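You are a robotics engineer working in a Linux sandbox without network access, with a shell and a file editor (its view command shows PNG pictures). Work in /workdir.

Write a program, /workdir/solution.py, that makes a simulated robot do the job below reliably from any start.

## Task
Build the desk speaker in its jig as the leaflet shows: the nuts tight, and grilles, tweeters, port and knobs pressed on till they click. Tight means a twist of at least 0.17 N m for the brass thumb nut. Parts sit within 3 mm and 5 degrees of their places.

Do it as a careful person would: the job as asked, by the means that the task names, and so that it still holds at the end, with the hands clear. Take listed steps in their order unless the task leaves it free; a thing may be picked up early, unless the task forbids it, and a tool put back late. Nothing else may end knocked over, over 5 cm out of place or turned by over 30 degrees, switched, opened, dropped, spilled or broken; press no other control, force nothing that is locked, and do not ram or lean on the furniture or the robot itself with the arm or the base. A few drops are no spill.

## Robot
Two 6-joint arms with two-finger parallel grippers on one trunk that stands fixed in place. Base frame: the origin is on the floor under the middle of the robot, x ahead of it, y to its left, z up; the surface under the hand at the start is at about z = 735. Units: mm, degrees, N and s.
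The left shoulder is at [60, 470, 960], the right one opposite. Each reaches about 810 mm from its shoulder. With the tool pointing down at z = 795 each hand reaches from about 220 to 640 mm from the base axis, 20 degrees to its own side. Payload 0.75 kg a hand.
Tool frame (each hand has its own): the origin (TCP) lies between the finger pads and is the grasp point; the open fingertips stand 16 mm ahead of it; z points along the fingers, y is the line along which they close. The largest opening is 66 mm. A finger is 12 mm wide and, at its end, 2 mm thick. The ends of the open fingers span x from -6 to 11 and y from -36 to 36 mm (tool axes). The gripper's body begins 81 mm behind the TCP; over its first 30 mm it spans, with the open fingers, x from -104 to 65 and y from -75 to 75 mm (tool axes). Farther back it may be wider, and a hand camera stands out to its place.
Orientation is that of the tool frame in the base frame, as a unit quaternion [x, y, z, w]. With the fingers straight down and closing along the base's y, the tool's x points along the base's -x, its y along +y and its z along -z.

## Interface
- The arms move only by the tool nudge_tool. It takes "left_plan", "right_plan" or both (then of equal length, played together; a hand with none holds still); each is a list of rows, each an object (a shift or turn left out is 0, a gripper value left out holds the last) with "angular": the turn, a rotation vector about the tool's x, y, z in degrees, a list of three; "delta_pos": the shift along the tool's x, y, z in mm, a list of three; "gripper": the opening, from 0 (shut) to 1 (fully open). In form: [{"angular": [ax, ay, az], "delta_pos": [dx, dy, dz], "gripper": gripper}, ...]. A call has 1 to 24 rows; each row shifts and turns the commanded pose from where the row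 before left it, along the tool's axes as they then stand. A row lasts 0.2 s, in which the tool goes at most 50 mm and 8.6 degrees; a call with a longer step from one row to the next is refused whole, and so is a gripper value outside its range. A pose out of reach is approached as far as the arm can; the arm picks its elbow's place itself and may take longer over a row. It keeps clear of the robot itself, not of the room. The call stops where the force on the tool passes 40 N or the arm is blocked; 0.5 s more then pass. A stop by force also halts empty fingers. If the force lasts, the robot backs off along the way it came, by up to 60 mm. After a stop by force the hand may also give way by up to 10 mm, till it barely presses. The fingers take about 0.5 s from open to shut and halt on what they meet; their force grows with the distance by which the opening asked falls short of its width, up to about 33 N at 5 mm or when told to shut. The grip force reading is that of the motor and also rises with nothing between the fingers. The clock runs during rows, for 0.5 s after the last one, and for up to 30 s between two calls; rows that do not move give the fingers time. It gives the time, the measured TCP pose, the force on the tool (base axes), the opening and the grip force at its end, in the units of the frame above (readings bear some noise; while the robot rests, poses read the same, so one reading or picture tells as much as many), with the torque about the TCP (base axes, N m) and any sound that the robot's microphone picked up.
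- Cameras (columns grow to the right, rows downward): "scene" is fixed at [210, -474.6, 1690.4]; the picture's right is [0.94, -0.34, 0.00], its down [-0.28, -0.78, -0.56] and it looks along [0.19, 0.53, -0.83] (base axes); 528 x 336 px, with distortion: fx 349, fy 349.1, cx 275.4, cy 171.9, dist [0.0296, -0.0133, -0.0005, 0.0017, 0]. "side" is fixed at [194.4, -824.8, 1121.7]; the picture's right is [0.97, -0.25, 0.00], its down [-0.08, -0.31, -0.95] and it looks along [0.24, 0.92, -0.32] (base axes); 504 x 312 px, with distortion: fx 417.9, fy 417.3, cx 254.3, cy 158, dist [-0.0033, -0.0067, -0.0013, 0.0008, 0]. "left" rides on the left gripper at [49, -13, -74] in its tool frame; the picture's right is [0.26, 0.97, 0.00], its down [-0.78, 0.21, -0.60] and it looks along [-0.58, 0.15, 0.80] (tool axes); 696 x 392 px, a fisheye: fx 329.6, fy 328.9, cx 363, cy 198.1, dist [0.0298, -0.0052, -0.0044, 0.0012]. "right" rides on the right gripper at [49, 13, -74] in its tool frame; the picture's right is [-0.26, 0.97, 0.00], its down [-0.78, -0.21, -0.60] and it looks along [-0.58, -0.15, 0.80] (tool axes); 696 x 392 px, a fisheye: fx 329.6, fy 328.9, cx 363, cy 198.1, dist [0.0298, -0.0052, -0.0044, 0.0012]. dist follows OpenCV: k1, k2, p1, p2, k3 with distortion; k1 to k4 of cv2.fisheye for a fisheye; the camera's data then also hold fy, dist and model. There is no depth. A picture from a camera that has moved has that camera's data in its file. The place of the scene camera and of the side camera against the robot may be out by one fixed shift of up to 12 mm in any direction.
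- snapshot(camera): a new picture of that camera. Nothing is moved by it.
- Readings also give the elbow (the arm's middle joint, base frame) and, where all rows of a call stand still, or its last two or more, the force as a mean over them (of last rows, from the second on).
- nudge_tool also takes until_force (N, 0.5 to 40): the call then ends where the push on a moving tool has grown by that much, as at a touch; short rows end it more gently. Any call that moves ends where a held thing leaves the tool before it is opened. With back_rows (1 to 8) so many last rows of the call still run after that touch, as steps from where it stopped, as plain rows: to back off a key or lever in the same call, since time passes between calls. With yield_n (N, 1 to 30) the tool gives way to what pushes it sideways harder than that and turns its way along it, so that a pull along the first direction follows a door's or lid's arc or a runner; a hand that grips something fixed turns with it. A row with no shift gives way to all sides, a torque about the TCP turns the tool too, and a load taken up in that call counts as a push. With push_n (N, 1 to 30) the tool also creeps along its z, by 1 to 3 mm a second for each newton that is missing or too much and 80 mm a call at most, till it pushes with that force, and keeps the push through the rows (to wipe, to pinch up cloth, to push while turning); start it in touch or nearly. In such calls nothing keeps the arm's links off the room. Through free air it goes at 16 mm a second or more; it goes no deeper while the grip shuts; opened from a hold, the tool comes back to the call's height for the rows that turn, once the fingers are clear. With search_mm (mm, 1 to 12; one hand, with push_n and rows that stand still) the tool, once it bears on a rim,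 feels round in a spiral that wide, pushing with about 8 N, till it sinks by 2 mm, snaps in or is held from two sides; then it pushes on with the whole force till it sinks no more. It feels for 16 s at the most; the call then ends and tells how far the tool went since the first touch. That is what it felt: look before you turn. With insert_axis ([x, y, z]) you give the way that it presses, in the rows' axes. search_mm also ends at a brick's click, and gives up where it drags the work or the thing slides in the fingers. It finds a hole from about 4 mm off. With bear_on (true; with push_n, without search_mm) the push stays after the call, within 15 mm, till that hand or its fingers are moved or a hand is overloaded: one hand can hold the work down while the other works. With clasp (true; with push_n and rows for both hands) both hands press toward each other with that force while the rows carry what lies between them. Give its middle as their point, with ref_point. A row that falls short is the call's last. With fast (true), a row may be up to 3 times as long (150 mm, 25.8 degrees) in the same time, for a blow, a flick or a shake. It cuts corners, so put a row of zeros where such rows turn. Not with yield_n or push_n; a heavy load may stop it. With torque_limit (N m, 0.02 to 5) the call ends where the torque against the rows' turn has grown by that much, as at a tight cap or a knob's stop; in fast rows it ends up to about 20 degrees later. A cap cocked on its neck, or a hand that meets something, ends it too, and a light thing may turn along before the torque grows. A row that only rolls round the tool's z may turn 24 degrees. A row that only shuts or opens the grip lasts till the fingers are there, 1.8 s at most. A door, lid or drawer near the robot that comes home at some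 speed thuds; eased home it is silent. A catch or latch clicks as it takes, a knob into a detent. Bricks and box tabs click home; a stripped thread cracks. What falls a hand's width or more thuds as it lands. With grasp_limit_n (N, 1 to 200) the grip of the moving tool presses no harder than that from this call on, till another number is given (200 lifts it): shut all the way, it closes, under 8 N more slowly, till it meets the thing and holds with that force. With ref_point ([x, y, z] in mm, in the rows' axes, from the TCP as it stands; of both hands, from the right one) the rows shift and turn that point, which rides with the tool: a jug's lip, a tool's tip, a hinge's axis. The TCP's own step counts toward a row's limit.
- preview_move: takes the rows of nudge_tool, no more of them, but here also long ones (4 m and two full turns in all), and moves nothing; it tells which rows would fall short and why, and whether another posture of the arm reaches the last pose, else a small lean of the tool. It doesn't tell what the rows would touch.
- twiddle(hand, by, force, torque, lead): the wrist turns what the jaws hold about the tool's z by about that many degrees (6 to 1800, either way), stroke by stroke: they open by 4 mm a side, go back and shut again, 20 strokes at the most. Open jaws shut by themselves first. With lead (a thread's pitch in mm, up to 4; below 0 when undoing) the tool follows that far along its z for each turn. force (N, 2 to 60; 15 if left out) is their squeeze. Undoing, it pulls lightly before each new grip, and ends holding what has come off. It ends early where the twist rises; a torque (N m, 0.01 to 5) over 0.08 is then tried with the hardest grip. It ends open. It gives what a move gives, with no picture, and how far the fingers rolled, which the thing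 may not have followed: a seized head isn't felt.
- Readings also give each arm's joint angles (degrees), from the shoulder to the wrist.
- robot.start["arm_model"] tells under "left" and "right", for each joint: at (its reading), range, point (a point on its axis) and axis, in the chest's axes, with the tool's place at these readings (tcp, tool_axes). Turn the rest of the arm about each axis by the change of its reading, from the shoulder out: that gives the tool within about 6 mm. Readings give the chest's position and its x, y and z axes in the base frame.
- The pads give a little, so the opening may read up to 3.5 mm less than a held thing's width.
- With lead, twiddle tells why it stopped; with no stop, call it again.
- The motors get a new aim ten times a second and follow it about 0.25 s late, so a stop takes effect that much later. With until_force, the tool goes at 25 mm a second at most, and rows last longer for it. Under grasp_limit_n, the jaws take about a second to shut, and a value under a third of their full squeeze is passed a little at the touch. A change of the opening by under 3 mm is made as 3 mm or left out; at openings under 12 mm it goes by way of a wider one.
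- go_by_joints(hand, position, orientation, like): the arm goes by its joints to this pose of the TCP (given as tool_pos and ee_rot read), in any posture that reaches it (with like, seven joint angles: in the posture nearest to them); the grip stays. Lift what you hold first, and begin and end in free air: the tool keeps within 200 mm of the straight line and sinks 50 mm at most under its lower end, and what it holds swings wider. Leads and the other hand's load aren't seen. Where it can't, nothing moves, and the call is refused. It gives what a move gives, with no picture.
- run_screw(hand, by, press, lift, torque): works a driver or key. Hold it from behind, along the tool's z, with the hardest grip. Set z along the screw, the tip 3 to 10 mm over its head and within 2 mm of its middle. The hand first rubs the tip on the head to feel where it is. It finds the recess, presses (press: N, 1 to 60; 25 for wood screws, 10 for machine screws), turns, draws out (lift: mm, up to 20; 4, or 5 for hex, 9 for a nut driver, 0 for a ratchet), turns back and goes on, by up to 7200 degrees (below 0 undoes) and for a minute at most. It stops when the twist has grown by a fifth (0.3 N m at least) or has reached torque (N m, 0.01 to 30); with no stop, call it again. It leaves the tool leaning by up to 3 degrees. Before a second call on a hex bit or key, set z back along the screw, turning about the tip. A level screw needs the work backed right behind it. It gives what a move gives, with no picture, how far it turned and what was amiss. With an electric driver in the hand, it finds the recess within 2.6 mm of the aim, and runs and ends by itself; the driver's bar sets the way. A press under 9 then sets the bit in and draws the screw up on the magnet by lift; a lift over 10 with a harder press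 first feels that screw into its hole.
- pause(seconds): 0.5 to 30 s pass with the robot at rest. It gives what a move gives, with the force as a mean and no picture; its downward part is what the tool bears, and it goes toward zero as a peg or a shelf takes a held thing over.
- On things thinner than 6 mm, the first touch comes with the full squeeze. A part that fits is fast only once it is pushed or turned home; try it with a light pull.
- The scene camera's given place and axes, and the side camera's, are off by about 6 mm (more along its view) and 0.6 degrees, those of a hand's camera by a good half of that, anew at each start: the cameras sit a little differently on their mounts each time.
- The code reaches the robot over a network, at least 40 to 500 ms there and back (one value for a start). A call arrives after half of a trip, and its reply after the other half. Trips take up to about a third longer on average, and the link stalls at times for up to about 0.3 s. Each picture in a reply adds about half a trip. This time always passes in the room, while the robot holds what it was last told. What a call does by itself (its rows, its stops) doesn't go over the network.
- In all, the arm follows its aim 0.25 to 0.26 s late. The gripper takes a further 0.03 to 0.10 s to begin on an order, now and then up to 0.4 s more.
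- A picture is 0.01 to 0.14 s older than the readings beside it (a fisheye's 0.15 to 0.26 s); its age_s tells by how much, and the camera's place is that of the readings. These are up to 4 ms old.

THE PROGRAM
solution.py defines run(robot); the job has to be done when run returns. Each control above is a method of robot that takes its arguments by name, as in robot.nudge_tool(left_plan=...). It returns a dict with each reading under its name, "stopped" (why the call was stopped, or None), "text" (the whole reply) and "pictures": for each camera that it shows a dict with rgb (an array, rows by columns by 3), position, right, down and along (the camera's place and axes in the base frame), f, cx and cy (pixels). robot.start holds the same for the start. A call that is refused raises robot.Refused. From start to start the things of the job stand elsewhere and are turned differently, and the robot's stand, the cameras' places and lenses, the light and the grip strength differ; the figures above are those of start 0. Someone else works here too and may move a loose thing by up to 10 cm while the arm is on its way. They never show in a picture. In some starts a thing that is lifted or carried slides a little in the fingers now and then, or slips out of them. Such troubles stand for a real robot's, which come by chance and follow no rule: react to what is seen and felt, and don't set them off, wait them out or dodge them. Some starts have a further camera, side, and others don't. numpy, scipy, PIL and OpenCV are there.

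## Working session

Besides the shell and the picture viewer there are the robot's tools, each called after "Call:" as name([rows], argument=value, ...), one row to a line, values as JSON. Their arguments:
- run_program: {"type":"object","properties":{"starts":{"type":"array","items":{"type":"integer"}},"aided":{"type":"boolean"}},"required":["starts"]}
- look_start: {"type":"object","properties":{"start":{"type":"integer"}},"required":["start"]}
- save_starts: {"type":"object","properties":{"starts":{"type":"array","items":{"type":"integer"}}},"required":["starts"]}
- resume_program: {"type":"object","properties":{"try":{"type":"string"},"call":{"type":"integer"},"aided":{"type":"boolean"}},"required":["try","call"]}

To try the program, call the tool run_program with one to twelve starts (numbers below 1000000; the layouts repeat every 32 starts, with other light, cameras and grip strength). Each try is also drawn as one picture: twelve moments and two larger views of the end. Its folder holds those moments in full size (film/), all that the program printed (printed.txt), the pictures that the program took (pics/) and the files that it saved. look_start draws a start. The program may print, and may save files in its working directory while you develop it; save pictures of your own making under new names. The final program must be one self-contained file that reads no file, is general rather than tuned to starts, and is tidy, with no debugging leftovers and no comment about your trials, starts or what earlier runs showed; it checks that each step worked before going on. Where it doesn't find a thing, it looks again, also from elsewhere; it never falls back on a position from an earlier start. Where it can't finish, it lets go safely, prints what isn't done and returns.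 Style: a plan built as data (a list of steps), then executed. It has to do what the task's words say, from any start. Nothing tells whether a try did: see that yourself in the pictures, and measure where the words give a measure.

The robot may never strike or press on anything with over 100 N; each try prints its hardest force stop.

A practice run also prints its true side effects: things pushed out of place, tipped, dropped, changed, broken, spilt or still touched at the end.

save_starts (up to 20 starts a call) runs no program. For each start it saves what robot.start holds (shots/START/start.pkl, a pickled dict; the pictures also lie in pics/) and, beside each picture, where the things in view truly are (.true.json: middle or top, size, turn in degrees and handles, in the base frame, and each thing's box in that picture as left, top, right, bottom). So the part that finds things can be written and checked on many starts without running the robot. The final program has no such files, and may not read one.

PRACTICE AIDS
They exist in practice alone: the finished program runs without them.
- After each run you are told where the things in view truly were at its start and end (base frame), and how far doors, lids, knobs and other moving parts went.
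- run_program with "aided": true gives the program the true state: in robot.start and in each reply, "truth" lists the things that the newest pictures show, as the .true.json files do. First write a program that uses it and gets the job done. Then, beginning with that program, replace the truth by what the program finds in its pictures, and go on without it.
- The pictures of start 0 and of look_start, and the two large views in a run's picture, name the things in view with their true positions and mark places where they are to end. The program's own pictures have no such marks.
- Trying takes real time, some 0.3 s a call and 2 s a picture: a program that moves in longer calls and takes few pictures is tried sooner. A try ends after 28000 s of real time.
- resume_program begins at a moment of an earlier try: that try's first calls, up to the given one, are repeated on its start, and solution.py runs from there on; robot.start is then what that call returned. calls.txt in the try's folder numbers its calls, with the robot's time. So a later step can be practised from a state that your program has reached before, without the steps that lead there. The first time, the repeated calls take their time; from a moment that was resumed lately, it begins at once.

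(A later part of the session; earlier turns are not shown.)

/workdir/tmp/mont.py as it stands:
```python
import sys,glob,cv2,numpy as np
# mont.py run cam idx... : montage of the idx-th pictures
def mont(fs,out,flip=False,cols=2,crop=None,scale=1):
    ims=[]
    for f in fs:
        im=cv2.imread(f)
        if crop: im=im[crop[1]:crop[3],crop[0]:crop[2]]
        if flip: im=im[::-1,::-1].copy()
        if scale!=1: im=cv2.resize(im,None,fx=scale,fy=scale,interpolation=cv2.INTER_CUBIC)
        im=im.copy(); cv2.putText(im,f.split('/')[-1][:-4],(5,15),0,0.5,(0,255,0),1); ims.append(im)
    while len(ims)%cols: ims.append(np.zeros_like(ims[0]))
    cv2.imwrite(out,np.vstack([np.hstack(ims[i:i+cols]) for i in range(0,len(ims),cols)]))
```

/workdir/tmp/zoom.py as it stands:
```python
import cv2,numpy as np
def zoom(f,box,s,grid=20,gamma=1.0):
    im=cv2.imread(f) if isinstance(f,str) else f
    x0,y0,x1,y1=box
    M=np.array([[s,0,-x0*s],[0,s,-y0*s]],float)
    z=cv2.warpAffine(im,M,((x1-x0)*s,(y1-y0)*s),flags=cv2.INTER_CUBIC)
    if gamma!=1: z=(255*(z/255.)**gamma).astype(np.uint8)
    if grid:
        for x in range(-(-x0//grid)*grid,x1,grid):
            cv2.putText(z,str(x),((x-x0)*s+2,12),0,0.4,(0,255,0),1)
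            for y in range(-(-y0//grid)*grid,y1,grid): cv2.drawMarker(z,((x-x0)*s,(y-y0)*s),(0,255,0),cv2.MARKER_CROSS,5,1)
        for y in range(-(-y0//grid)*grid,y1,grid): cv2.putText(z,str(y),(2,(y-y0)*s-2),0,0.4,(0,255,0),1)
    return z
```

View /workdir/tmp/a.png

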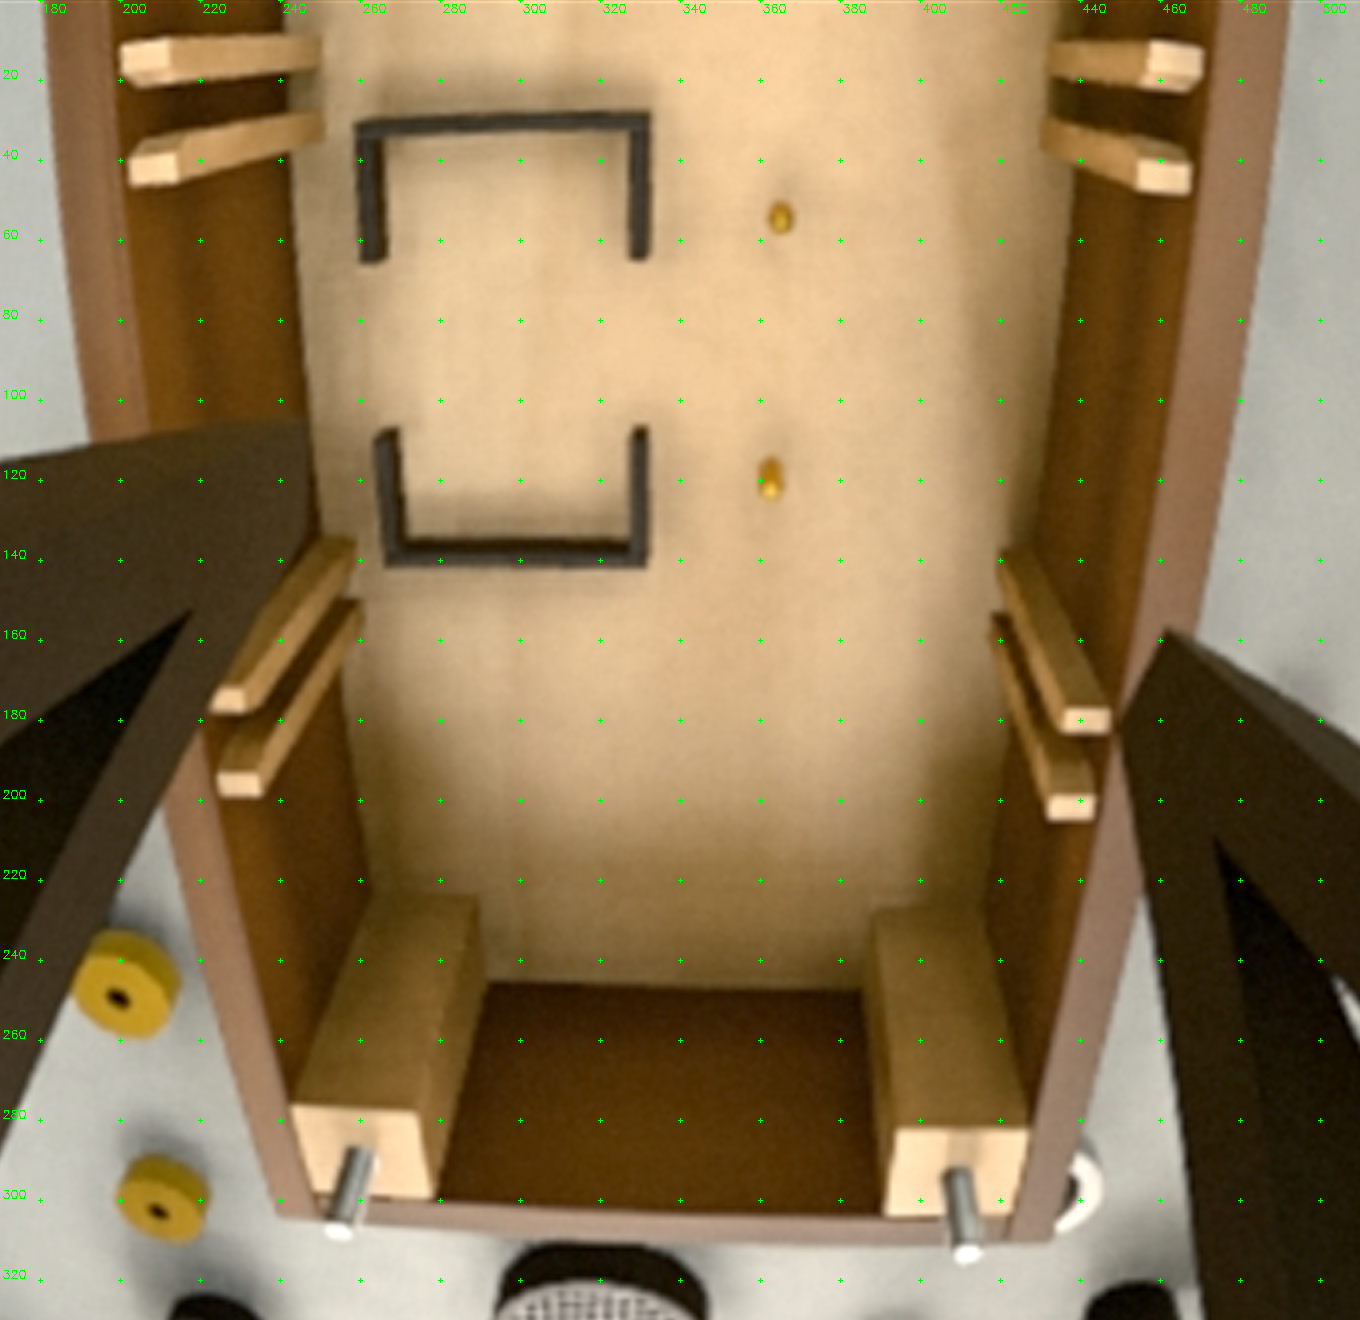

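```bash
cd /workdir; cat > tmp/xlib2.py <<'E'
import numpy as np, time, pickle
from scipy.spatial.transform import Rotation as Rot
np.set_printoptions(suppress=True,precision=2,linewidth=200)
DOWN=np.diag([-1.,1,-1])
def Rz(a): c,s=np.cos(np.radians(a)),np.sin(np.radians(a)); return np.array([[c,-s,0],[s,c,0],[0,0,1]])
def Ry(a): c,s=np.cos(np.radians(a)),np.sin(np.radians(a)); return np.array([[c,0,s],[0,1,0],[-s,0,c]])
def ori(yaw=0,pitch=0): return Rz(yaw)@Ry(-pitch)@DOWN
SH={'left':np.array([60,470,960.]),'right':np.array([60,-470,960.])}
SG={'left':np.array([-1,1,1,-1,1,-1]),'right':np.ones(6)}
def fk(h,a):
    R=Rz(a[0])@Ry(a[1]); p=SH[h]+R@[59.55,0,300]; R=R@Ry(a[2]); p=p+R@[0,0,300]
    R=R@Rz(a[3])@Ry(a[4])@Rz(a[5]); return p+199.7*R[:,2],R
def ik(h,p,R):
    w=np.array(p)-199.7*R[:,2]-SH[h]; a1=np.degrees(np.arctan2(w[1],w[0])); r=np.hypot(w[0],w[1]); d=np.linalg.norm(w)
    U=np.hypot(59.55,300); b=np.degrees(np.arctan2(59.55,300))
    c=(d*d-U*U-9e4)/(2*U*300)
    if abs(c)>1: return None
    e=np.arccos(c); a2=np.degrees(np.arctan2(r,w[2])-np.arctan2(300*np.sin(e),U+300*c))-b; a3=np.degrees(e)+b
    M=(Rz(a1)@Ry(a2+a3)).T@R
    return np.array([a1,a2,a3,np.degrees(np.arctan2(M[1,2],M[0,2])),np.degrees(np.arccos(M[2,2])),np.degrees(np.arctan2(M[2,1],-M[2,0]))])
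class X:
    def __init__(s,robot):
        s.robot=robot; r=s.r=robot.start; s.log=[]
        s.cmd={h:s.meas(h) for h in SH}
        s.cam={}
        for h in SH:
            p=r['pictures'][h]; t,R=s.meas(h)
            s.cam[h]=(R.T@(p['position']-t),R.T@np.array([p['right'],p['down'],p['along']]).T)
    def meas(s,h): return np.array(s.r[h+'_tool_pos']),Rot.from_quat(s.r[h+'_ee_rot']).as_matrix()
    def q(s,h): return np.array(s.r[h+'_joint angles'])[[0,1,3,4,5,6]]*SG[h]
    def extra(s,r):
        return [l for l in r['text'].split('\n') if not (l.startswith(('left_','right_','chest','time','stops so far')) or 'joints allow' in l)]
    def rows(s,h,p,R,g=None,step=40,n=None):
        p0,R0=s.cmd[h]; p=np.array(p,float)
        rv=Rot.from_matrix(R0.T@R).as_rotvec()
        n=n or int(max(1,np.ceil(np.linalg.norm(p-p0)/step),np.ceil(np.degrees(np.linalg.norm(rv))/8)))
        rows=[];Rc=R0
        for i in range(n):
            rows.append({'delta_pos':list(Rc.T@(p-p0)/n),'angular':list(np.degrees(rv)/n)})
            if g is not None: rows[-1]['gripper']=g
            Rc=Rc@Rot.from_rotvec(rv/n).as_matrix()
        s.cmd[h]=(p,R)
        return rows
    def jrows(s,h,a,g=None):
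        a0=ik(h,*s.cmd[h]); rows=[]
        for i in range(1,21): rows_i=None
        ps=[fk(h,a0+(a-a0)*t) for t in np.linspace(0,1,11)]
        n=int(np.ceil(max(1,max(np.linalg.norm(u[0]-v[0])/4.5 for u,v in zip(ps,ps[1:])),max(np.degrees(Rot.from_matrix(u[1].T@v[1]).magnitude())/.8 for u,v in zip(ps,ps[1:])))))
        for i in range(1,n+1): rows+=s.rows(h,*fk(h,a0+(a-a0)*i/n),g,n=1)
        return rows
    def note(s,tag,say=False):
        r=s.r; ex=s.extra(r)
        s.log.append(dict(tag=tag,cmd=dict(s.cmd),r={k:v for k,v in r.items() if k not in('pictures','truth')}))
        if ex or say: print(tag,'t',r['time'],r['stopped'],ex)
    def play(s,plans,tag='',**kw):
        n=max(map(len,plans.values()))
        for v in plans.values(): v+=[{}]*(n-len(v))
        for i in range(0,n,24):
            r=s.r=s.robot.nudge_tool(**{h+'_plan':v[i:i+24] for h,v in plans.items()},**kw)
            if s.extra(r): break
        s.note(tag)
        if r['stopped'] or 'out of reach' in r['text']:
            for h in plans: s.cmd[h]=s.meas(h)
        return r
    def pause(s,t,tag='pause'): s.r=s.robot.pause(seconds=t); s.note(tag)
    def go(s,h,p,R,g=None,step=40,tag='go',**kw): return s.play({h:s.rows(h,p,R,g,step)},tag,**kw)
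    def goj(s,h,p,R,g=None,tag='goj'):
        a=ik(h,p,R)
        if a is None or a[2]<25 or not 8<a[4]<122 or abs(a[3])>80: print('skip',h,p,a); return None
        return s.play({h:s.jrows(h,a,g)},tag)
    def snap(s,c):
        r=s.robot.snapshot(camera=c); s.log.append(dict(snap=c,pic={k:v for k,v in r['pictures'][c].items() if k!='rgb'},r=s.log[-1].get('r') if s.log else None)); return r['pictures'][c]
    def viewpose(s,h,target,az,el,dist,up=0):
        a,e=np.radians([az,el+up]); along=np.array([np.cos(a)*np.cos(e),np.sin(a)*np.cos(e),-np.sin(e)])
        e0=np.radians(el); d=np.array([np.cos(a)*np.cos(e0),np.sin(a)*np.cos(e0),-np.sin(e0)])
        right=np.array([-np.sin(a),np.cos(a),0]); Rc=np.array([right,np.cross(along,right),along]).T
        R=Rot.from_matrix(Rc@s.cam[h][1].T).as_matrix(); return np.array(target)-dist*d-R@s.cam[h][0],R
    def view(s,h,*a,g=None,**k):
        if s.goj(h,*s.viewpose(h,*a,**k),g): return s.snap(h)
    def done(s): pickle.dump(s.log,open('log.pkl','wb'))
E
cat tmp/xlib2.py > solution.py; cat >> solution.py <<'E'
def run(robot):
    x=X(robot); t0=time.time(); print('wall',t0)
    B=np.array([t for t in robot.start['truth'] if t['name']=='front baffle'][0]['centre']); C=B+[80,-333,20]
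    try:
        x.play({'left':x.jrows('left',ik('left',[400,350,950],ori(-20))),'right':x.jrows('right',ik('right',[400,-350,950],ori(20)))})
        rng=np.random.default_rng(int(B[0]+B[1]))
        for h,sg in(('left',-1),):
            for z,pit in((800,0),(850,30)):
                for d in (580,590,596,600,604):
                    R=ori(sg*10,pit); p=SH[h]+Rz(sg*10)@[np.sqrt(d*d-(z-199.7*R[2,2]-960)**2),0,0]; p[2]=z-199.7*R[2,2]; p=p+199.7*R[:,2]
                    p0,R0=x.cmd[h]
                    print(z,pit,d,robot.preview_move(left_plan=[{'delta_pos':list(R0.T@(p-p0)),'angular':list(np.degrees(Rot.from_matrix(R0.T@R).as_rotvec()))}])['text'][:200])
        for P,yaw,pit in (([480,200,900],-30,0),([560,140,880],-35,25)):
            a={h:ik(h,np.array(P)*[1,-sg,1]+[0,0 if sg<0 else -60,0],ori(-sg*yaw,pit)) for h,sg in(('left',-1),('right',1))}
            x.play({h:x.jrows(h,a[h]) for h in a},'arrive'); x.pause(1)
            for st in [.4]*7+[-.4]*12+[.4]*5:
                for h in a: a[h]=a[h]+st*np.array([1,1,-1,1,1,1])
                x.play({h:x.jrows(h,a[h]) for h in a},'stair')
            x.pause(1)
            a0=dict(a)
            for i in range(14):
                for h in a: a[h]=a0[h]+rng.normal(0,1.5,6)
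                x.play({h:x.jrows(h,a[h]) for h in a},'rand')
                if i%3==0: x.pause(.5)
        x.play({'right':x.jrows('right',ik('right',[400,-400,950],ori(20)))})
        for az,el,d in((0,70,280),(-40,60,300),(-90,65,260),(-20,50,220),(-60,45,230),(20,55,250),(-120,65,250),(-30,80,230),(-70,55,200)):
            x.view('left',C,az,el,d,up=-18)
        for az,el,d,g in((0,70,280,.6),(-60,65,260,.3),(40,70,220,0)):
            x.view('left',B,az,el,d,up=-18,g=g)
        x.goj('left',[400,450,950],ori(0),1)
        for az,el,d,g in((30,50,300,1),(60,45,280,.6),(90,50,280,.3),(10,45,260,0)):
            x.view('right',C,az,el,d,up=-15,g=g)
    finally: x.done(); print('wall',time.time()-t0,x.r['time'])
E
```

```text
(no output)
```

Call:
run_program(starts=[0,5,16], aided=true)

```text
start 0: the program ran to its end; ended at 134 s after 133 calls; force stops 0; side effects: none; picture: runs/005_start0/film.png
truly, at the start (base frame, mm): battery pack middle [319.0, 266.0, 744.0], turned 20.0 degrees; control amplifier middle [321.0, 65.0, 775.0], turned -80.0 degrees; ply divider middle [548.0, 385.0, 770.0], turned -90.0 degrees; damping pad middle [545.0, 579.0, 749.0], turned 102.0 degrees; ply divider middle [592.0, 385.0, 770.0], turned -90.0 degrees; damping pad middle [541.0, 491.0, 749.0], turned -81.0 degrees; front baffle middle [410.0, 458.0, 759.0], turned -90.0 degrees; full range driver middle [528.0, -330.0, 751.0], turned -145.0 degrees; full range driver middle [341.0, -150.0, 751.0], turned -66.0 degrees; brass thumb nut middle [355.0, -9.0, 741.0], turned -10.0 degrees; brass thumb nut middle [402.0, -45.0, 741.0], turned -98.0 degrees; brass thumb nut middle [403.0, -278.0, 741.0], turned 38.0 degrees; brass thumb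 nut middle [344.0, -84.0, 741.0], turned -163.0 degrees; driver grille middle [301.0, -252.0, 742.0], turned -19.0 degrees; driver grille middle [458.0, -125.0, 742.0], turned 176.0 degrees; small tweeter middle [500.0, -223.0, 747.0], turned -67.0 degrees
truly, at the end (base frame, mm): battery pack middle [319.0, 266.0, 744.0], turned 20.0 degrees; control amplifier middle [321.0, 65.0, 775.0], turned -80.0 degrees; ply divider middle [548.0, 385.0, 770.0], turned -90.0 degrees; damping pad middle [545.0, 579.0, 749.0], turned 102.0 degrees; ply divider middle [592.0, 385.0, 770.0], turned -90.0 degrees; damping pad middle [541.0, 491.0, 749.0], turned -81.0 degrees; front baffle middle [410.0, 458.0, 759.0], turned -90.0 degrees; full range driver middle [528.0, -330.0, 751.0], turned -145.0 degrees; full range driver middle [341.0, -150.0, 751.0], turned -66.0 degrees; brass thumb nut middle [355.0, -9.0, 741.0], turned -10.0 degrees; brass thumb nut middle [402.0, -45.0, 741.0], turned -98.0 degrees; brass thumb nut middle [403.0, -278.0, 741.0], turned 38.0 degrees; brass thumb nut middle [344.0, -84.0, 741.0], turned -163.0 degrees; driver grille middle [301.0, -252.0, 742.0], turned -19.0 degrees; driver grille middle [458.0, -125.0, 742.0], turned 176.0 degrees; small tweeter middle [500.0, -223.0, 747.0], turned -67.0 degrees
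wall 1798272628.9979253
800 0 580 every row is in reach
800 0 590 every row is in reach
800 0 596 every row is in reach
800 0 600 every row is in reach
800 0 604 every row is in reach
850 30 580 every row is in reach
850 30 590 every row is in reach
850 30 596 every row is in reach
850 30 600 every row is in reach
850 30 604 every row is in reach
skip right [491.2   16.54 939.59] None
skip right [383.94 105.08 915.38] None
wall 243.00966000556946 133.3

start 5: the program ran to its end; ended at 112 s after 125 calls; force stops 0; side effects: none; picture: runs/005_start5/film.png
truly, at the start (base frame, mm): battery pack middle [395.0, 128.0, 744.0], turned 147.0 degrees; control amplifier middle [344.0, 0.0, 775.0], turned 95.0 degrees; ply divider middle [598.0, 285.0, 770.0], turned -90.0 degrees; damping pad middle [612.0, 474.0, 749.0], turned 99.0 degrees; ply divider middle [642.0, 285.0, 770.0], turned -90.0 degrees; damping pad middle [603.0, 395.0, 749.0], turned -79.0 degrees; front baffle middle [460.0, 358.0, 759.0], turned -90.0 degrees; full range driver middle [417.0, -80.0, 751.0], turned -93.0 degrees; full range driver middle [484.0, -206.0, 751.0], turned 82.0 degrees; brass thumb nut middle [429.0, 62.0, 741.0], turned -2.0 degrees; brass thumb nut middle [577.0, -216.0, 741.0], turned -62.0 degrees; brass thumb nut middle [422.0, 9.0, 741.0], turned 76.0 degrees; brass thumb nut middle [511.0, -270.0, 741.0], turned 51.0 degrees; driver grille middle [394.0, -161.0, 742.0], turned 25.0 degrees; driver grille middle [604.0, -392.0, 742.0], turned -176.0 degrees; small tweeter middle [454.0, -334.0, 747.0], turned 25.0 degrees
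truly, at the end (base frame, mm): battery pack middle [395.0, 128.0, 744.0], turned 147.0 degrees; control amplifier middle [344.0, 0.0, 775.0], turned 95.0 degrees; ply divider middle [598.0, 285.0, 770.0], turned -90.0 degrees; damping pad middle [612.0, 474.0, 749.0], turned 99.0 degrees; ply divider middle [642.0, 285.0, 770.0], turned -90.0 degrees; damping pad middle [603.0, 395.0, 749.0], turned -79.0 degrees; front baffle middle [460.0, 358.0, 759.0], turned -90.0 degrees; full range driver middle [417.0, -80.0, 751.0], turned -93.0 degrees; full range driver middle [484.0, -206.0, 751.0], turned 82.0 degrees; brass thumb nut middle [429.0, 62.0, 741.0], turned -2.0 degrees; brass thumb nut middle [577.0, -216.0, 741.0], turned -62.0 degrees; brass thumb nut middle [422.0, 9.0, 741.0], turned 76.0 degrees; brass thumb nut middle [511.0, -270.0, 741.0], turned 51.0 degrees; driver grille middle [394.0, -161.0, 742.0], turned 25.0 degrees; driver grille middle [604.0, -392.0, 742.0], turned -176.0 degrees; small tweeter middle [454.0, -334.0, 747.0], turned 25.0 degrees
wall 1798272628.8717449
800 0 580 every row is in reach
800 0 590 every row is in reach
800 0 596 every row is in reach
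800 0 600 every row is in reach
800 0 604 every row is in reach
850 30 580 every row is in reach
850 30 590 every row is in reach
850 30 596 every row is in reach
850 30 600 every row is in reach
850 30 604 every row is in reach
skip left [496.45  24.28 968.36] None
skip left [539.28  76.43 945.72] None
skip left [470.83  -0.94 926.06] None
skip left [562.98  66.24 936.65] None
skip left [538.5   25.04 923.8 ] None
skip right [539.56 -83.15 939.32] [ 34.08  57.41  21.51  14.99  90.68 -69.23]
wall 205.9299774169922 111.7

start 16: the program ran to its end; ended at 124 s after 123 calls; force stops 0; side effects: none; picture: runs/005_start16/film.png
truly, at the start (base frame, mm): battery pack middle [357.0, 44.0, 744.0], turned -6.0 degrees; control amplifier middle [336.0, -33.0, 775.0], turned 164.0 degrees; ply divider middle [548.0, 185.0, 770.0], turned -90.0 degrees; damping pad middle [544.0, 387.0, 749.0], turned -104.0 degrees; ply divider middle [592.0, 185.0, 770.0], turned -90.0 degrees; damping pad middle [545.0, 297.0, 749.0], turned -84.0 degrees; front baffle middle [410.0, 258.0, 759.0], turned -90.0 degrees; full range driver middle [586.0, -457.0, 751.0], turned -72.0 degrees; full range driver middle [374.0, -366.0, 751.0], turned 37.0 degrees; brass thumb nut middle [353.0, -125.0, 741.0], turned 148.0 degrees; brass thumb nut middle [495.0, -268.0, 741.0], turned -100.0 degrees; brass thumb nut middle [515.0, -418.0, 741.0], turned 60.0 degrees; brass thumb nut middle [451.0, -381.0, 741.0], turned 143.0 degrees; driver grille middle [328.0, -512.0, 742.0], turned 7.0 degrees; driver grille middle [583.0, -536.0, 742.0], turned 2.0 degrees; small tweeter middle [349.0, -263.0, 747.0], turned 156.0 degrees
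truly, at the end (base frame, mm): battery pack middle [357.0, 44.0, 744.0], turned -6.0 degrees; control amplifier middle [336.0, -33.0, 775.0], turned 164.0 degrees; ply divider middle [548.0, 185.0, 770.0], turned -90.0 degrees; damping pad middle [544.0, 387.0, 749.0], turned -104.0 degrees; ply divider middle [592.0, 185.0, 770.0], turned -90.0 degrees; damping pad middle [545.0, 297.0, 749.0], turned -84.0 degrees; front baffle middle [410.0, 258.0, 759.0], turned -90.0 degrees; full range driver middle [586.0, -457.0, 751.0], turned -72.0 degrees; full range driver middle [374.0, -366.0, 751.0], turned 37.0 degrees; brass thumb nut middle [353.0, -125.0, 741.0], turned 148.0 degrees; brass thumb nut middle [495.0, -268.0, 741.0], turned -100.0 degrees; brass thumb nut middle [515.0, -418.0, 741.0], turned 60.0 degrees; brass thumb nut middle [451.0, -381.0, 741.0], turned 143.0 degrees; driver grille middle [328.0, -512.0, 742.0], turned 7.0 degrees; driver grille middle [583.0, -536.0, 742.0], turned 2.0 degrees; small tweeter middle [349.0, -263.0, 747.0], turned 156.0 degrees
wall 1798272626.044968
800 0 580 every row is in reach
800 0 590 every row is in reach
800 0 596 every row is in reach
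800 0 600 every row is in reach
800 0 604 every row is in reach
850 30 580 every row is in reach
850 30 590 every row is in reach
850 30 596 every row is in reach
850 30 600 every row is in reach
850 30 604 every row is in reach
skip left [446.79 -75.9  968.9 ] None
skip left [423.9  -20.71 975.83] None
skip left [489.1  -23.86 946.29] None
skip left [ 421.07 -101.05  926.67] None
skip left [512.68 -33.92 937.22] None
skip left [488.78 -75.33 924.28] None
skip left [473.76 -33.02 885.71] None
wall 219.97436904907227 123.6
```

```bash
cd /workdir; grep wall runs/*/printed.txt
```

```text
runs/005_start0/printed.txt:wall 1798272628.9979253
runs/005_start0/printed.txt:wall 243.00966000556946 133.3
runs/005_start16/printed.txt:wall 1798272626.044968
runs/005_start16/printed.txt:wall 219.97436904907227 123.6
runs/005_start5/printed.txt:wall 1798272628.8717449
runs/005_start5/printed.txt:wall 205.9299774169922 111.7
```

```bash
cd /workdir/tmp; python3 -c "import matplotlib; print(matplotlib.__version__)"; python3 -c "import mujoco" ; pip list 2>/dev/null | head -30; cat > fr.py <<'E'
from xlib2 import *
import sys
L=pickle.load(open(sys.argv[1],'rb')); h=sys.argv[2]
for l in L[:int(sys.argv[3])]:
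    if 'tag' not in l: continue
    r=l['r']; q=np.array(r[h+'_joint angles'])[[0,1,3,4,5,6]]*SG[h]
    qc=ik(h,*l['cmd'][h]); 
    print(l['tag'][:4],' '.join('%6.1f'%v for v in qc),'|',' '.join('%5.2f'%v for v in qc-q),'|',np.round(r[h+'_tool_pos']-l['cmd'][h][0],1),r[h+'_force'])
E
python3 fr.py ../runs/005_start0/log.pkl left 48
```

```text
  -19.4    3.9  106.7   -0.0   69.4    0.6 | -0.04 -1.11  0.72  0.50 -0.30 -0.24 | [ 2.2 -2.1 -3.5] [7.6, -2.6, 0.7]
arri  -32.7   32.3   73.5    0.0   74.1   -2.7 | -0.04  0.32  0.14  0.40 -0.66 -0.44 | [-1.6 -0.   2.9] [-8.3, 5.2, 0.3]
paus  -32.7   32.3   73.5    0.0   74.1   -2.7 | -0.04  0.22  0.34  0.30 -0.76 -0.44 | [-1.  -0.4  3.2] [-7.4, 4.9, -0.8]
stai  -32.3   32.7   73.1    0.4   74.5   -2.3 |  0.26  0.42  0.04  0.10 -0.36 -0.04 | [-1.8 -1.8  3.8] [-8.3, 6.0, -1.1]
stai  -31.9   33.1   72.7    0.8   74.9   -1.9 | -0.04  0.22  0.04  0.40 -0.46 -0.24 | [-1.4 -0.6  2.1] [-9.4, 4.9, -0.8]
stai  -31.5   33.5   72.3    1.2   75.3   -1.5 |  0.16  0.42 -0.26  0.20 -0.16  0.06 | [-1.9 -1.3  3.1] [-6.6, 4.2, 0.2]
stai  -31.1   33.9   71.9    1.6   75.7   -1.1 |  0.26  0.32 -0.16  0.20 -0.36  0.26 | [-2.8 -1.3  1.9] [-9.1, 5.3, -1.2]
stai  -30.7   34.3   71.5    2.0   76.1   -0.7 |  0.06  0.52 -0.46  0.50  0.04  0.06 | [-2.2 -0.8  2.1] [-8.5, 5.5, -0.3]
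stai  -30.3   34.7   71.1    2.4   76.5   -0.3 |  0.16  0.42 -0.26  0.20 -0.26  0.06 | [-2.6 -0.9  2.1] [-8.1, 3.7, -0.9]
stai  -29.9   35.1   70.7    2.8   76.9    0.1 |  0.06  0.72 -0.56  0.50  0.14  0.06 | [-2.6 -1.2  3.1] [-7.1, 4.0, -0.3]
stai  -30.3   34.7   71.1    2.4   76.5   -0.3 | -0.14  0.32 -0.16 -0.00 -0.26 -0.14 | [-0.9  1.3  1.7] [-4.8, 2.2, 0.1]
stai  -30.7   34.3   71.5    2.0   76.1   -0.7 | -0.04 -0.08  0.24 -0.20 -0.46 -0.14 | [-0.1  1.  -0.1] [1.8, -2.5, 1.7]
stai  -31.1   33.9   71.9    1.6   75.7   -1.1 | -0.14 -0.48  0.54 -0.00 -0.46 -0.34 | [ 0.9  0.4 -2. ] [6.2, -1.8, 1.5]
stai  -31.5   33.5   72.3    1.2   75.3   -1.5 | -0.24 -0.88  0.34  0.10 -0.16 -0.24 | [ 1.1  0.8 -6. ] [5.9, -3.2, -1.3]
stai  -31.9   33.1   72.7    0.8   74.9   -1.9 | -0.04 -1.28  0.74 -0.20 -0.66 -0.04 | [ 0.3  0.6 -7.5] [9.5, -6.3, 0.3]
stai  -32.3   32.7   73.1    0.4   74.5   -2.3 | -0.14 -1.38  0.44 -0.20 -0.16 -0.24 | [  0.6   1.2 -10. ] [10.8, -7.6, -0.8]
stai  -32.7   32.3   73.5    0.0   74.1   -2.7 | -0.04 -1.38  0.44 -0.20 -0.26 -0.24 | [ 0.6  0.8 -9.3] [10.0, -6.7, -0.4]
stai  -33.1   31.9   73.9   -0.4   73.7   -3.1 | -0.14 -1.38  0.54 -0.00 -0.26 -0.04 | [ 0.4  1.  -9.9] [11.0, -6.7, -0.9]
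stai  -33.5   31.5   74.3   -0.8   73.3   -3.5 | -0.24 -1.28  0.34  0.00 -0.16 -0.24 | [ 1.1  1.8 -9.7] [10.4, -6.5, -1.1]
stai  -33.9   31.1   74.7   -1.2   72.9   -3.9 | -0.14 -1.28  0.34 -0.20 -0.16 -0.24 | [ 1.3  1.6 -9.1] [10.4, -7.1, -0.6]
stai  -34.3   30.7   75.1   -1.6   72.5   -4.3 | -0.14 -1.58  0.64 -0.20 -0.56 -0.24 | [  0.6   1.6 -10.6] [4.9, -3.9, -2.9]
stai  -34.7   30.3   75.5   -2.0   72.1   -4.7 | -0.34 -1.48  0.64  0.10 -0.46 -0.24 | [ 1.3  2.  -9.5] [9.7, -6.1, -0.8]
stai  -34.3   30.7   75.1   -1.6   72.5   -4.3 |  0.06 -0.98  0.24  0.10 -0.16  0.16 | [-0.7 -0.6 -7.9] [2.9, -2.4, -1.4]
stai  -33.9   31.1   74.7   -1.2   72.9   -3.9 |  0.16 -0.58 -0.16  0.20 -0.26 -0.04 | [-3.1 -0.8 -6.1] [-4.7, 2.3, -2.8]
stai  -33.5   31.5   74.3   -0.8   73.3   -3.5 |  0.06 -0.18 -0.36  0.30 -0.26 -0.14 | [-3.3 -0.  -3.8] [-5.7, 3.1, -2.1]
stai  -33.1   31.9   73.9   -0.4   73.7   -3.1 | -0.04  0.22 -0.56  0.50  0.04 -0.14 | [-2.6 -0.  -1.1] [-7.7, 4.5, -0.7]
stai  -32.7   32.3   73.5    0.0   74.1   -2.7 |  0.16  0.22 -0.06  0.20 -0.36  0.26 | [-2.  -1.4  1.7] [-8.9, 5.5, -0.1]
paus  -32.7   32.3   73.5    0.0   74.1   -2.7 |  0.16  0.22  0.04  0.20 -0.36  0.26 | [-1.6 -1.4  1.8] [-6.8, 3.5, 0.1]
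rand  -33.6   31.3   70.4   -1.5   73.2   -2.5 | -0.02 -0.81 -0.44 -0.22 -0.64  0.04 | [ -3.2   3.2 -10. ] [-1.0, 1.0, -1.6]
paus  -33.6   31.3   70.4   -1.5   73.2   -2.5 | -0.02 -0.81 -0.34 -0.22 -0.24  0.14 | [-2.4  2.1 -9.7] [2.1, -1.7, -1.9]
rand  -32.2   32.7   73.2   -0.5   74.0   -3.9 | -0.10  0.51  0.32  0.36  0.10 -0.24 | [ 1.9 -2.   6.4] [1.2, -0.8, 0.7]
rand  -31.5   31.2   73.6    1.6   73.9   -2.6 |  0.15 -1.01  0.26  0.22 -0.19  0.12 | [-0.9 -2.1 -7.1] [7.4, -4.3, -1.1]
rand  -30.6   33.9   73.5   -0.8   73.1   -3.5 |  0.06  0.38  0.33 -0.10 -0.64  0.05 | [-0.5 -0.4  4.4] [-3.3, 2.9, 0.9]
paus  -30.6   33.9   73.5   -0.8   73.1   -3.5 |  0.06  0.28  0.23  0.10 -0.34 -0.15 | [ 0.2 -1.2  4.1] [2.1, -0.5, 1.0]
rand  -32.4   31.9   74.0    1.0   76.6   -2.3 |  0.05 -1.35  0.65  0.22 -0.17  0.27 | [ 0.6 -1.3 -9. ] [10.2, -7.6, -1.6]
rand  -30.1   30.8   70.9    1.1   73.1   -3.8 |  0.16 -1.51 -0.07  0.09 -0.81 -0.16 | [ -4.2   0.7 -14. ] [1.0, -0.6, -4.5]
rand  -33.4   28.7   71.7    1.5   74.9   -1.5 |  0.26 -1.42  0.64  0.23 -0.11  0.30 | [ 0.2 -3.6 -8.9] [7.8, -5.9, -1.8]
paus  -33.4   28.7   71.7    1.5   74.9   -1.5 |  0.26 -1.32  0.64  0.23 -0.21  0.30 | [-0.1 -3.2 -8.8] [8.4, -4.6, -0.4]
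rand  -33.4   33.4   73.2    1.7   74.5   -1.5 |  0.25  0.32  0.33  0.05 -0.17  0.30 | [ 0.1 -2.8  4.8] [-2.8, 1.0, -0.1]
rand  -31.6   32.0   74.9    0.4   76.8   -1.5 |  0.15 -1.16  0.71 -0.26 -0.13  0.32 | [ 1.4 -1.8 -6.4] [7.8, -4.4, -1.4]
rand  -31.1   31.2   71.8    0.2   72.4   -4.2 |  0.03 -1.18 -0.49  0.22 -0.50 -0.38 | [ -4.7   1.3 -13.5] [1.8, -1.2, -4.6]
paus  -31.1   31.2   71.8    0.2   72.4   -4.2 |  0.03 -1.18 -0.39  0.32 -0.40 -0.38 | [ -4.5   1.1 -12.9] [1.1, -1.1, -3.1]
rand  -34.1   33.4   72.9   -2.6   72.3   -1.5 | -0.05  0.22  0.71 -0.25 -0.34  0.12 | [ 2.8 -0.1  5. ] [0.2, 0.4, 2.4]
rand  -34.2   34.8   73.1    1.4   74.8   -1.4 | -0.12  0.15  0.90  0.27 -0.14 -0.14 | [ 3.7 -2.   5.5] [-0.9, 0.2, 2.7]
rand  -32.8   32.8   75.4    0.4   75.6   -1.5 |  0.14 -1.36  0.64 -0.17  0.08 -0.17 | [ 1.3 -1.1 -8.5] [8.9, -6.2, -2.1]
paus  -32.8   32.8   75.4    0.4   75.6   -1.5 |  0.14 -1.26  0.54 -0.17 -0.02 -0.17 | [ 0.9 -1.  -8.4] [9.0, -6.0, -1.6]
rand  -32.0   32.0   72.6   -0.1   74.2   -2.1 |  0.11 -1.48 -0.35  0.07 -0.29 -0.38 | [ -4.    1.8 -14.8] [1.0, -0.1, -3.6]
arri  -33.2   38.0   71.3   -1.1   45.8    2.4 | -0.07  0.46 -0.21 -0.08 -1.03  0.12 | [-2.6  2.6  1.7] [-8.7, 5.9, 0.9]Traceback (most recent call last):
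  File "<string>", line 1, in <module>
    import matplotlib; print(matplotlib.__version__)
    ^^^^^^^^^^^^^^^^^
ModuleNotFoundError: No module named 'matplotlib'
```

```bash
cd /workdir/tmp; cat > plot.py <<'E'
import cv2,numpy as np
COL=[(255,0,0),(0,160,0),(0,0,255),(0,160,200),(200,0,200),(160,160,0),(0,0,0),(120,120,120)]
def panel(series,w=260,h=200,title='',xl=None,yl=None,line=True):
    im=np.full((h,w,3),255,np.uint8)
    ax=np.concatenate([s[0] for s in series]);ay=np.concatenate([s[1] for s in series])
    x0,x1=xl or (ax.min(),ax.max()+1e-9); y0,y1=yl or (ay.min(),ay.max()+1e-9)
    f=lambda x,y:(int(35+(x-x0)/(x1-x0)*(w-45)),int(h-18-(y-y0)/(y1-y0)*(h-38)))
    cv2.rectangle(im,f(x0,y0),f(x1,y1),(200,200,200))
    if y0<0<y1: cv2.line(im,f(x0,0),f(x1,0),(200,200,200))
    for k,(x,y) in enumerate(series):
        P=[f(a,b) for a,b in zip(x,y)]
        for p in P: cv2.circle(im,p,2,COL[k%8],-1)
        if line:
            for p,q in zip(P,P[1:]): cv2.line(im,p,q,COL[k%8],1,cv2.LINE_AA)
    for t,p in ((title,(40,13)),('%.2f'%y0,(0,h-18)),('%.2f'%y1,(0,25)),('%.1f'%x0,(30,h-4)),('%.1f'%x1,(w-35,h-4))): cv2.putText(im,t,p,0,0.38,(0,0,0),1,cv2.LINE_AA)
    return im
def grid(ps,cols,out):
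    while len(ps)%cols: ps.append(np.full_like(ps[0],255))
    cv2.imwrite(out,np.vstack([np.hstack(ps[i:i+cols]) for i in range(0,len(ps),cols)]))
E
cat > fr2.py <<'E'
from xlib2 import *
from plot import *
ps=[]
for h in SH:
  for k in (0,1):
    D=[]
    for s in (0,5,16):
        L=[l for l in pickle.load(open(f'../runs/005_start{s}/log.pkl','rb')) if l.get('tag')=='stair'][24*k:24*k+24]
        qc=np.array([ik(h,*l['cmd'][h]) for l in L]); q=np.array([ik(h,np.array(l['r'][h+'_tool_pos']),Rot.from_quat(l['r'][h+'_ee_rot']).as_matrix()) for l in L])
        D.append(qc-q)
    for j in range(6): ps.append(panel([(np.arange(24),d[:,j]) for d in D],title=f'{h} post{k} j{j} q={qc[0,j]:.0f}',yl=(-2.5,1.5) if j in(1,2) else (-1,1)))
grid(ps,6,'a.png')
E
python3 fr2.py
```

```text
(no output)
```

View /workdir/tmp/a.png

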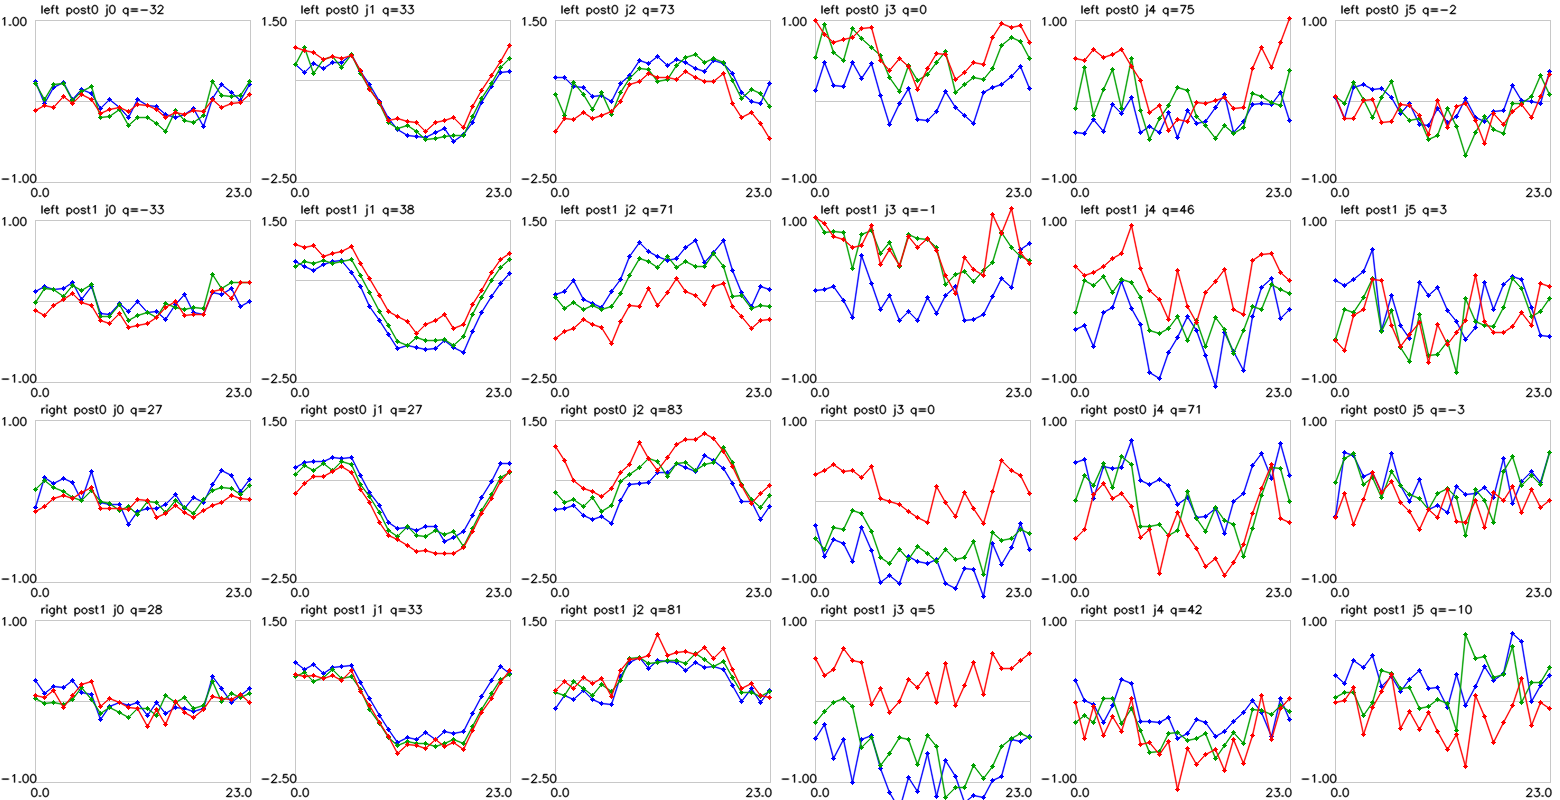

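```bash
cd /workdir/tmp; ls ../runs/005_start0/pics/*.png | xargs -n1 basename | tr '\n' ' '; python3 -c "
from mont import *
fs=sorted(glob.glob('../runs/005_start0/pics/*left.png'))
fr=sorted(glob.glob('../runs/005_start0/pics/*right.png'))
mont([fs[4],fs[8]]+fs[-3:]+fr[-1:],'a.png')
"
```

```text
000_left.png 000_right.png 000_scene.png 000_side.png 123_left.png 125_left.png 128_left.png 130_left.png 132_left.png 135_left.png 137_left.png 140_left.png 142_left.png 144_left.png 147_left.png 149_left.png 153_right.png 155_right.png 
```

View /workdir/tmp/a.png

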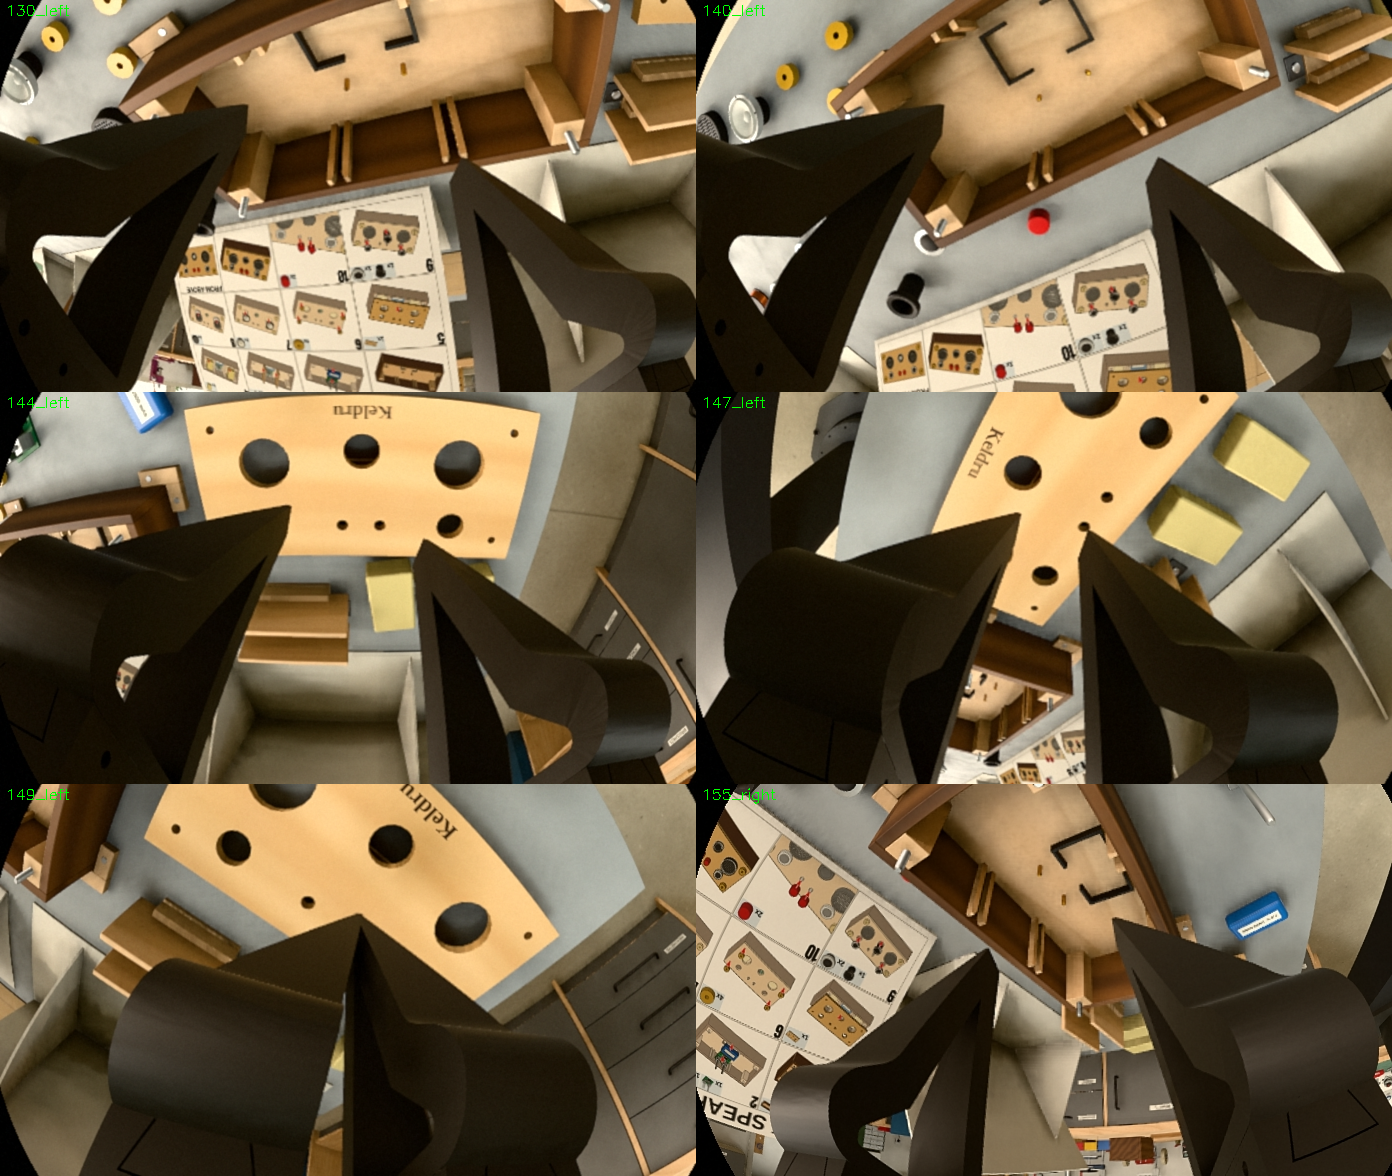

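```bash
cd /workdir/tmp; python3 -c "
from zoom import *
import pickle
for l in pickle.load(open('../runs/005_start0/log.pkl','rb')):
    if 'snap' in l: print(l['r'][l['snap']+'_width'],end=' ')
a=zoom('../runs/005_start0/pics/140_left.png',(0,80,696,392),2,gamma=0.45)
b=zoom('../runs/005_start0/pics/147_left.png',(0,80,696,392),2,gamma=0.45)
cv2.imwrite('a.png',np.vstack([a,b]))
ims=[zoom(f'../runs/005_start0/pics/{n}.png',b,7,10,gamma=0.5) for n,b in (('140_left',(190,95,260,175)),('140_left',(440,145,510,225)),('147_left',(290,110,360,190)),('147_left',(360,120,430,200)),('144_left',(240,100,310,180)),('144_left',(400,130,470,210)))]
cv2.imwrite('b.png',np.vstack([np.hstack(ims[0::2]),np.hstack(ims[1::2])]))
"
```

```text
66.0 66.0 66.0 66.0 66.0 66.0 66.0 66.0 66.0 40.0 20.0 0.0 66.0 40.0 
```

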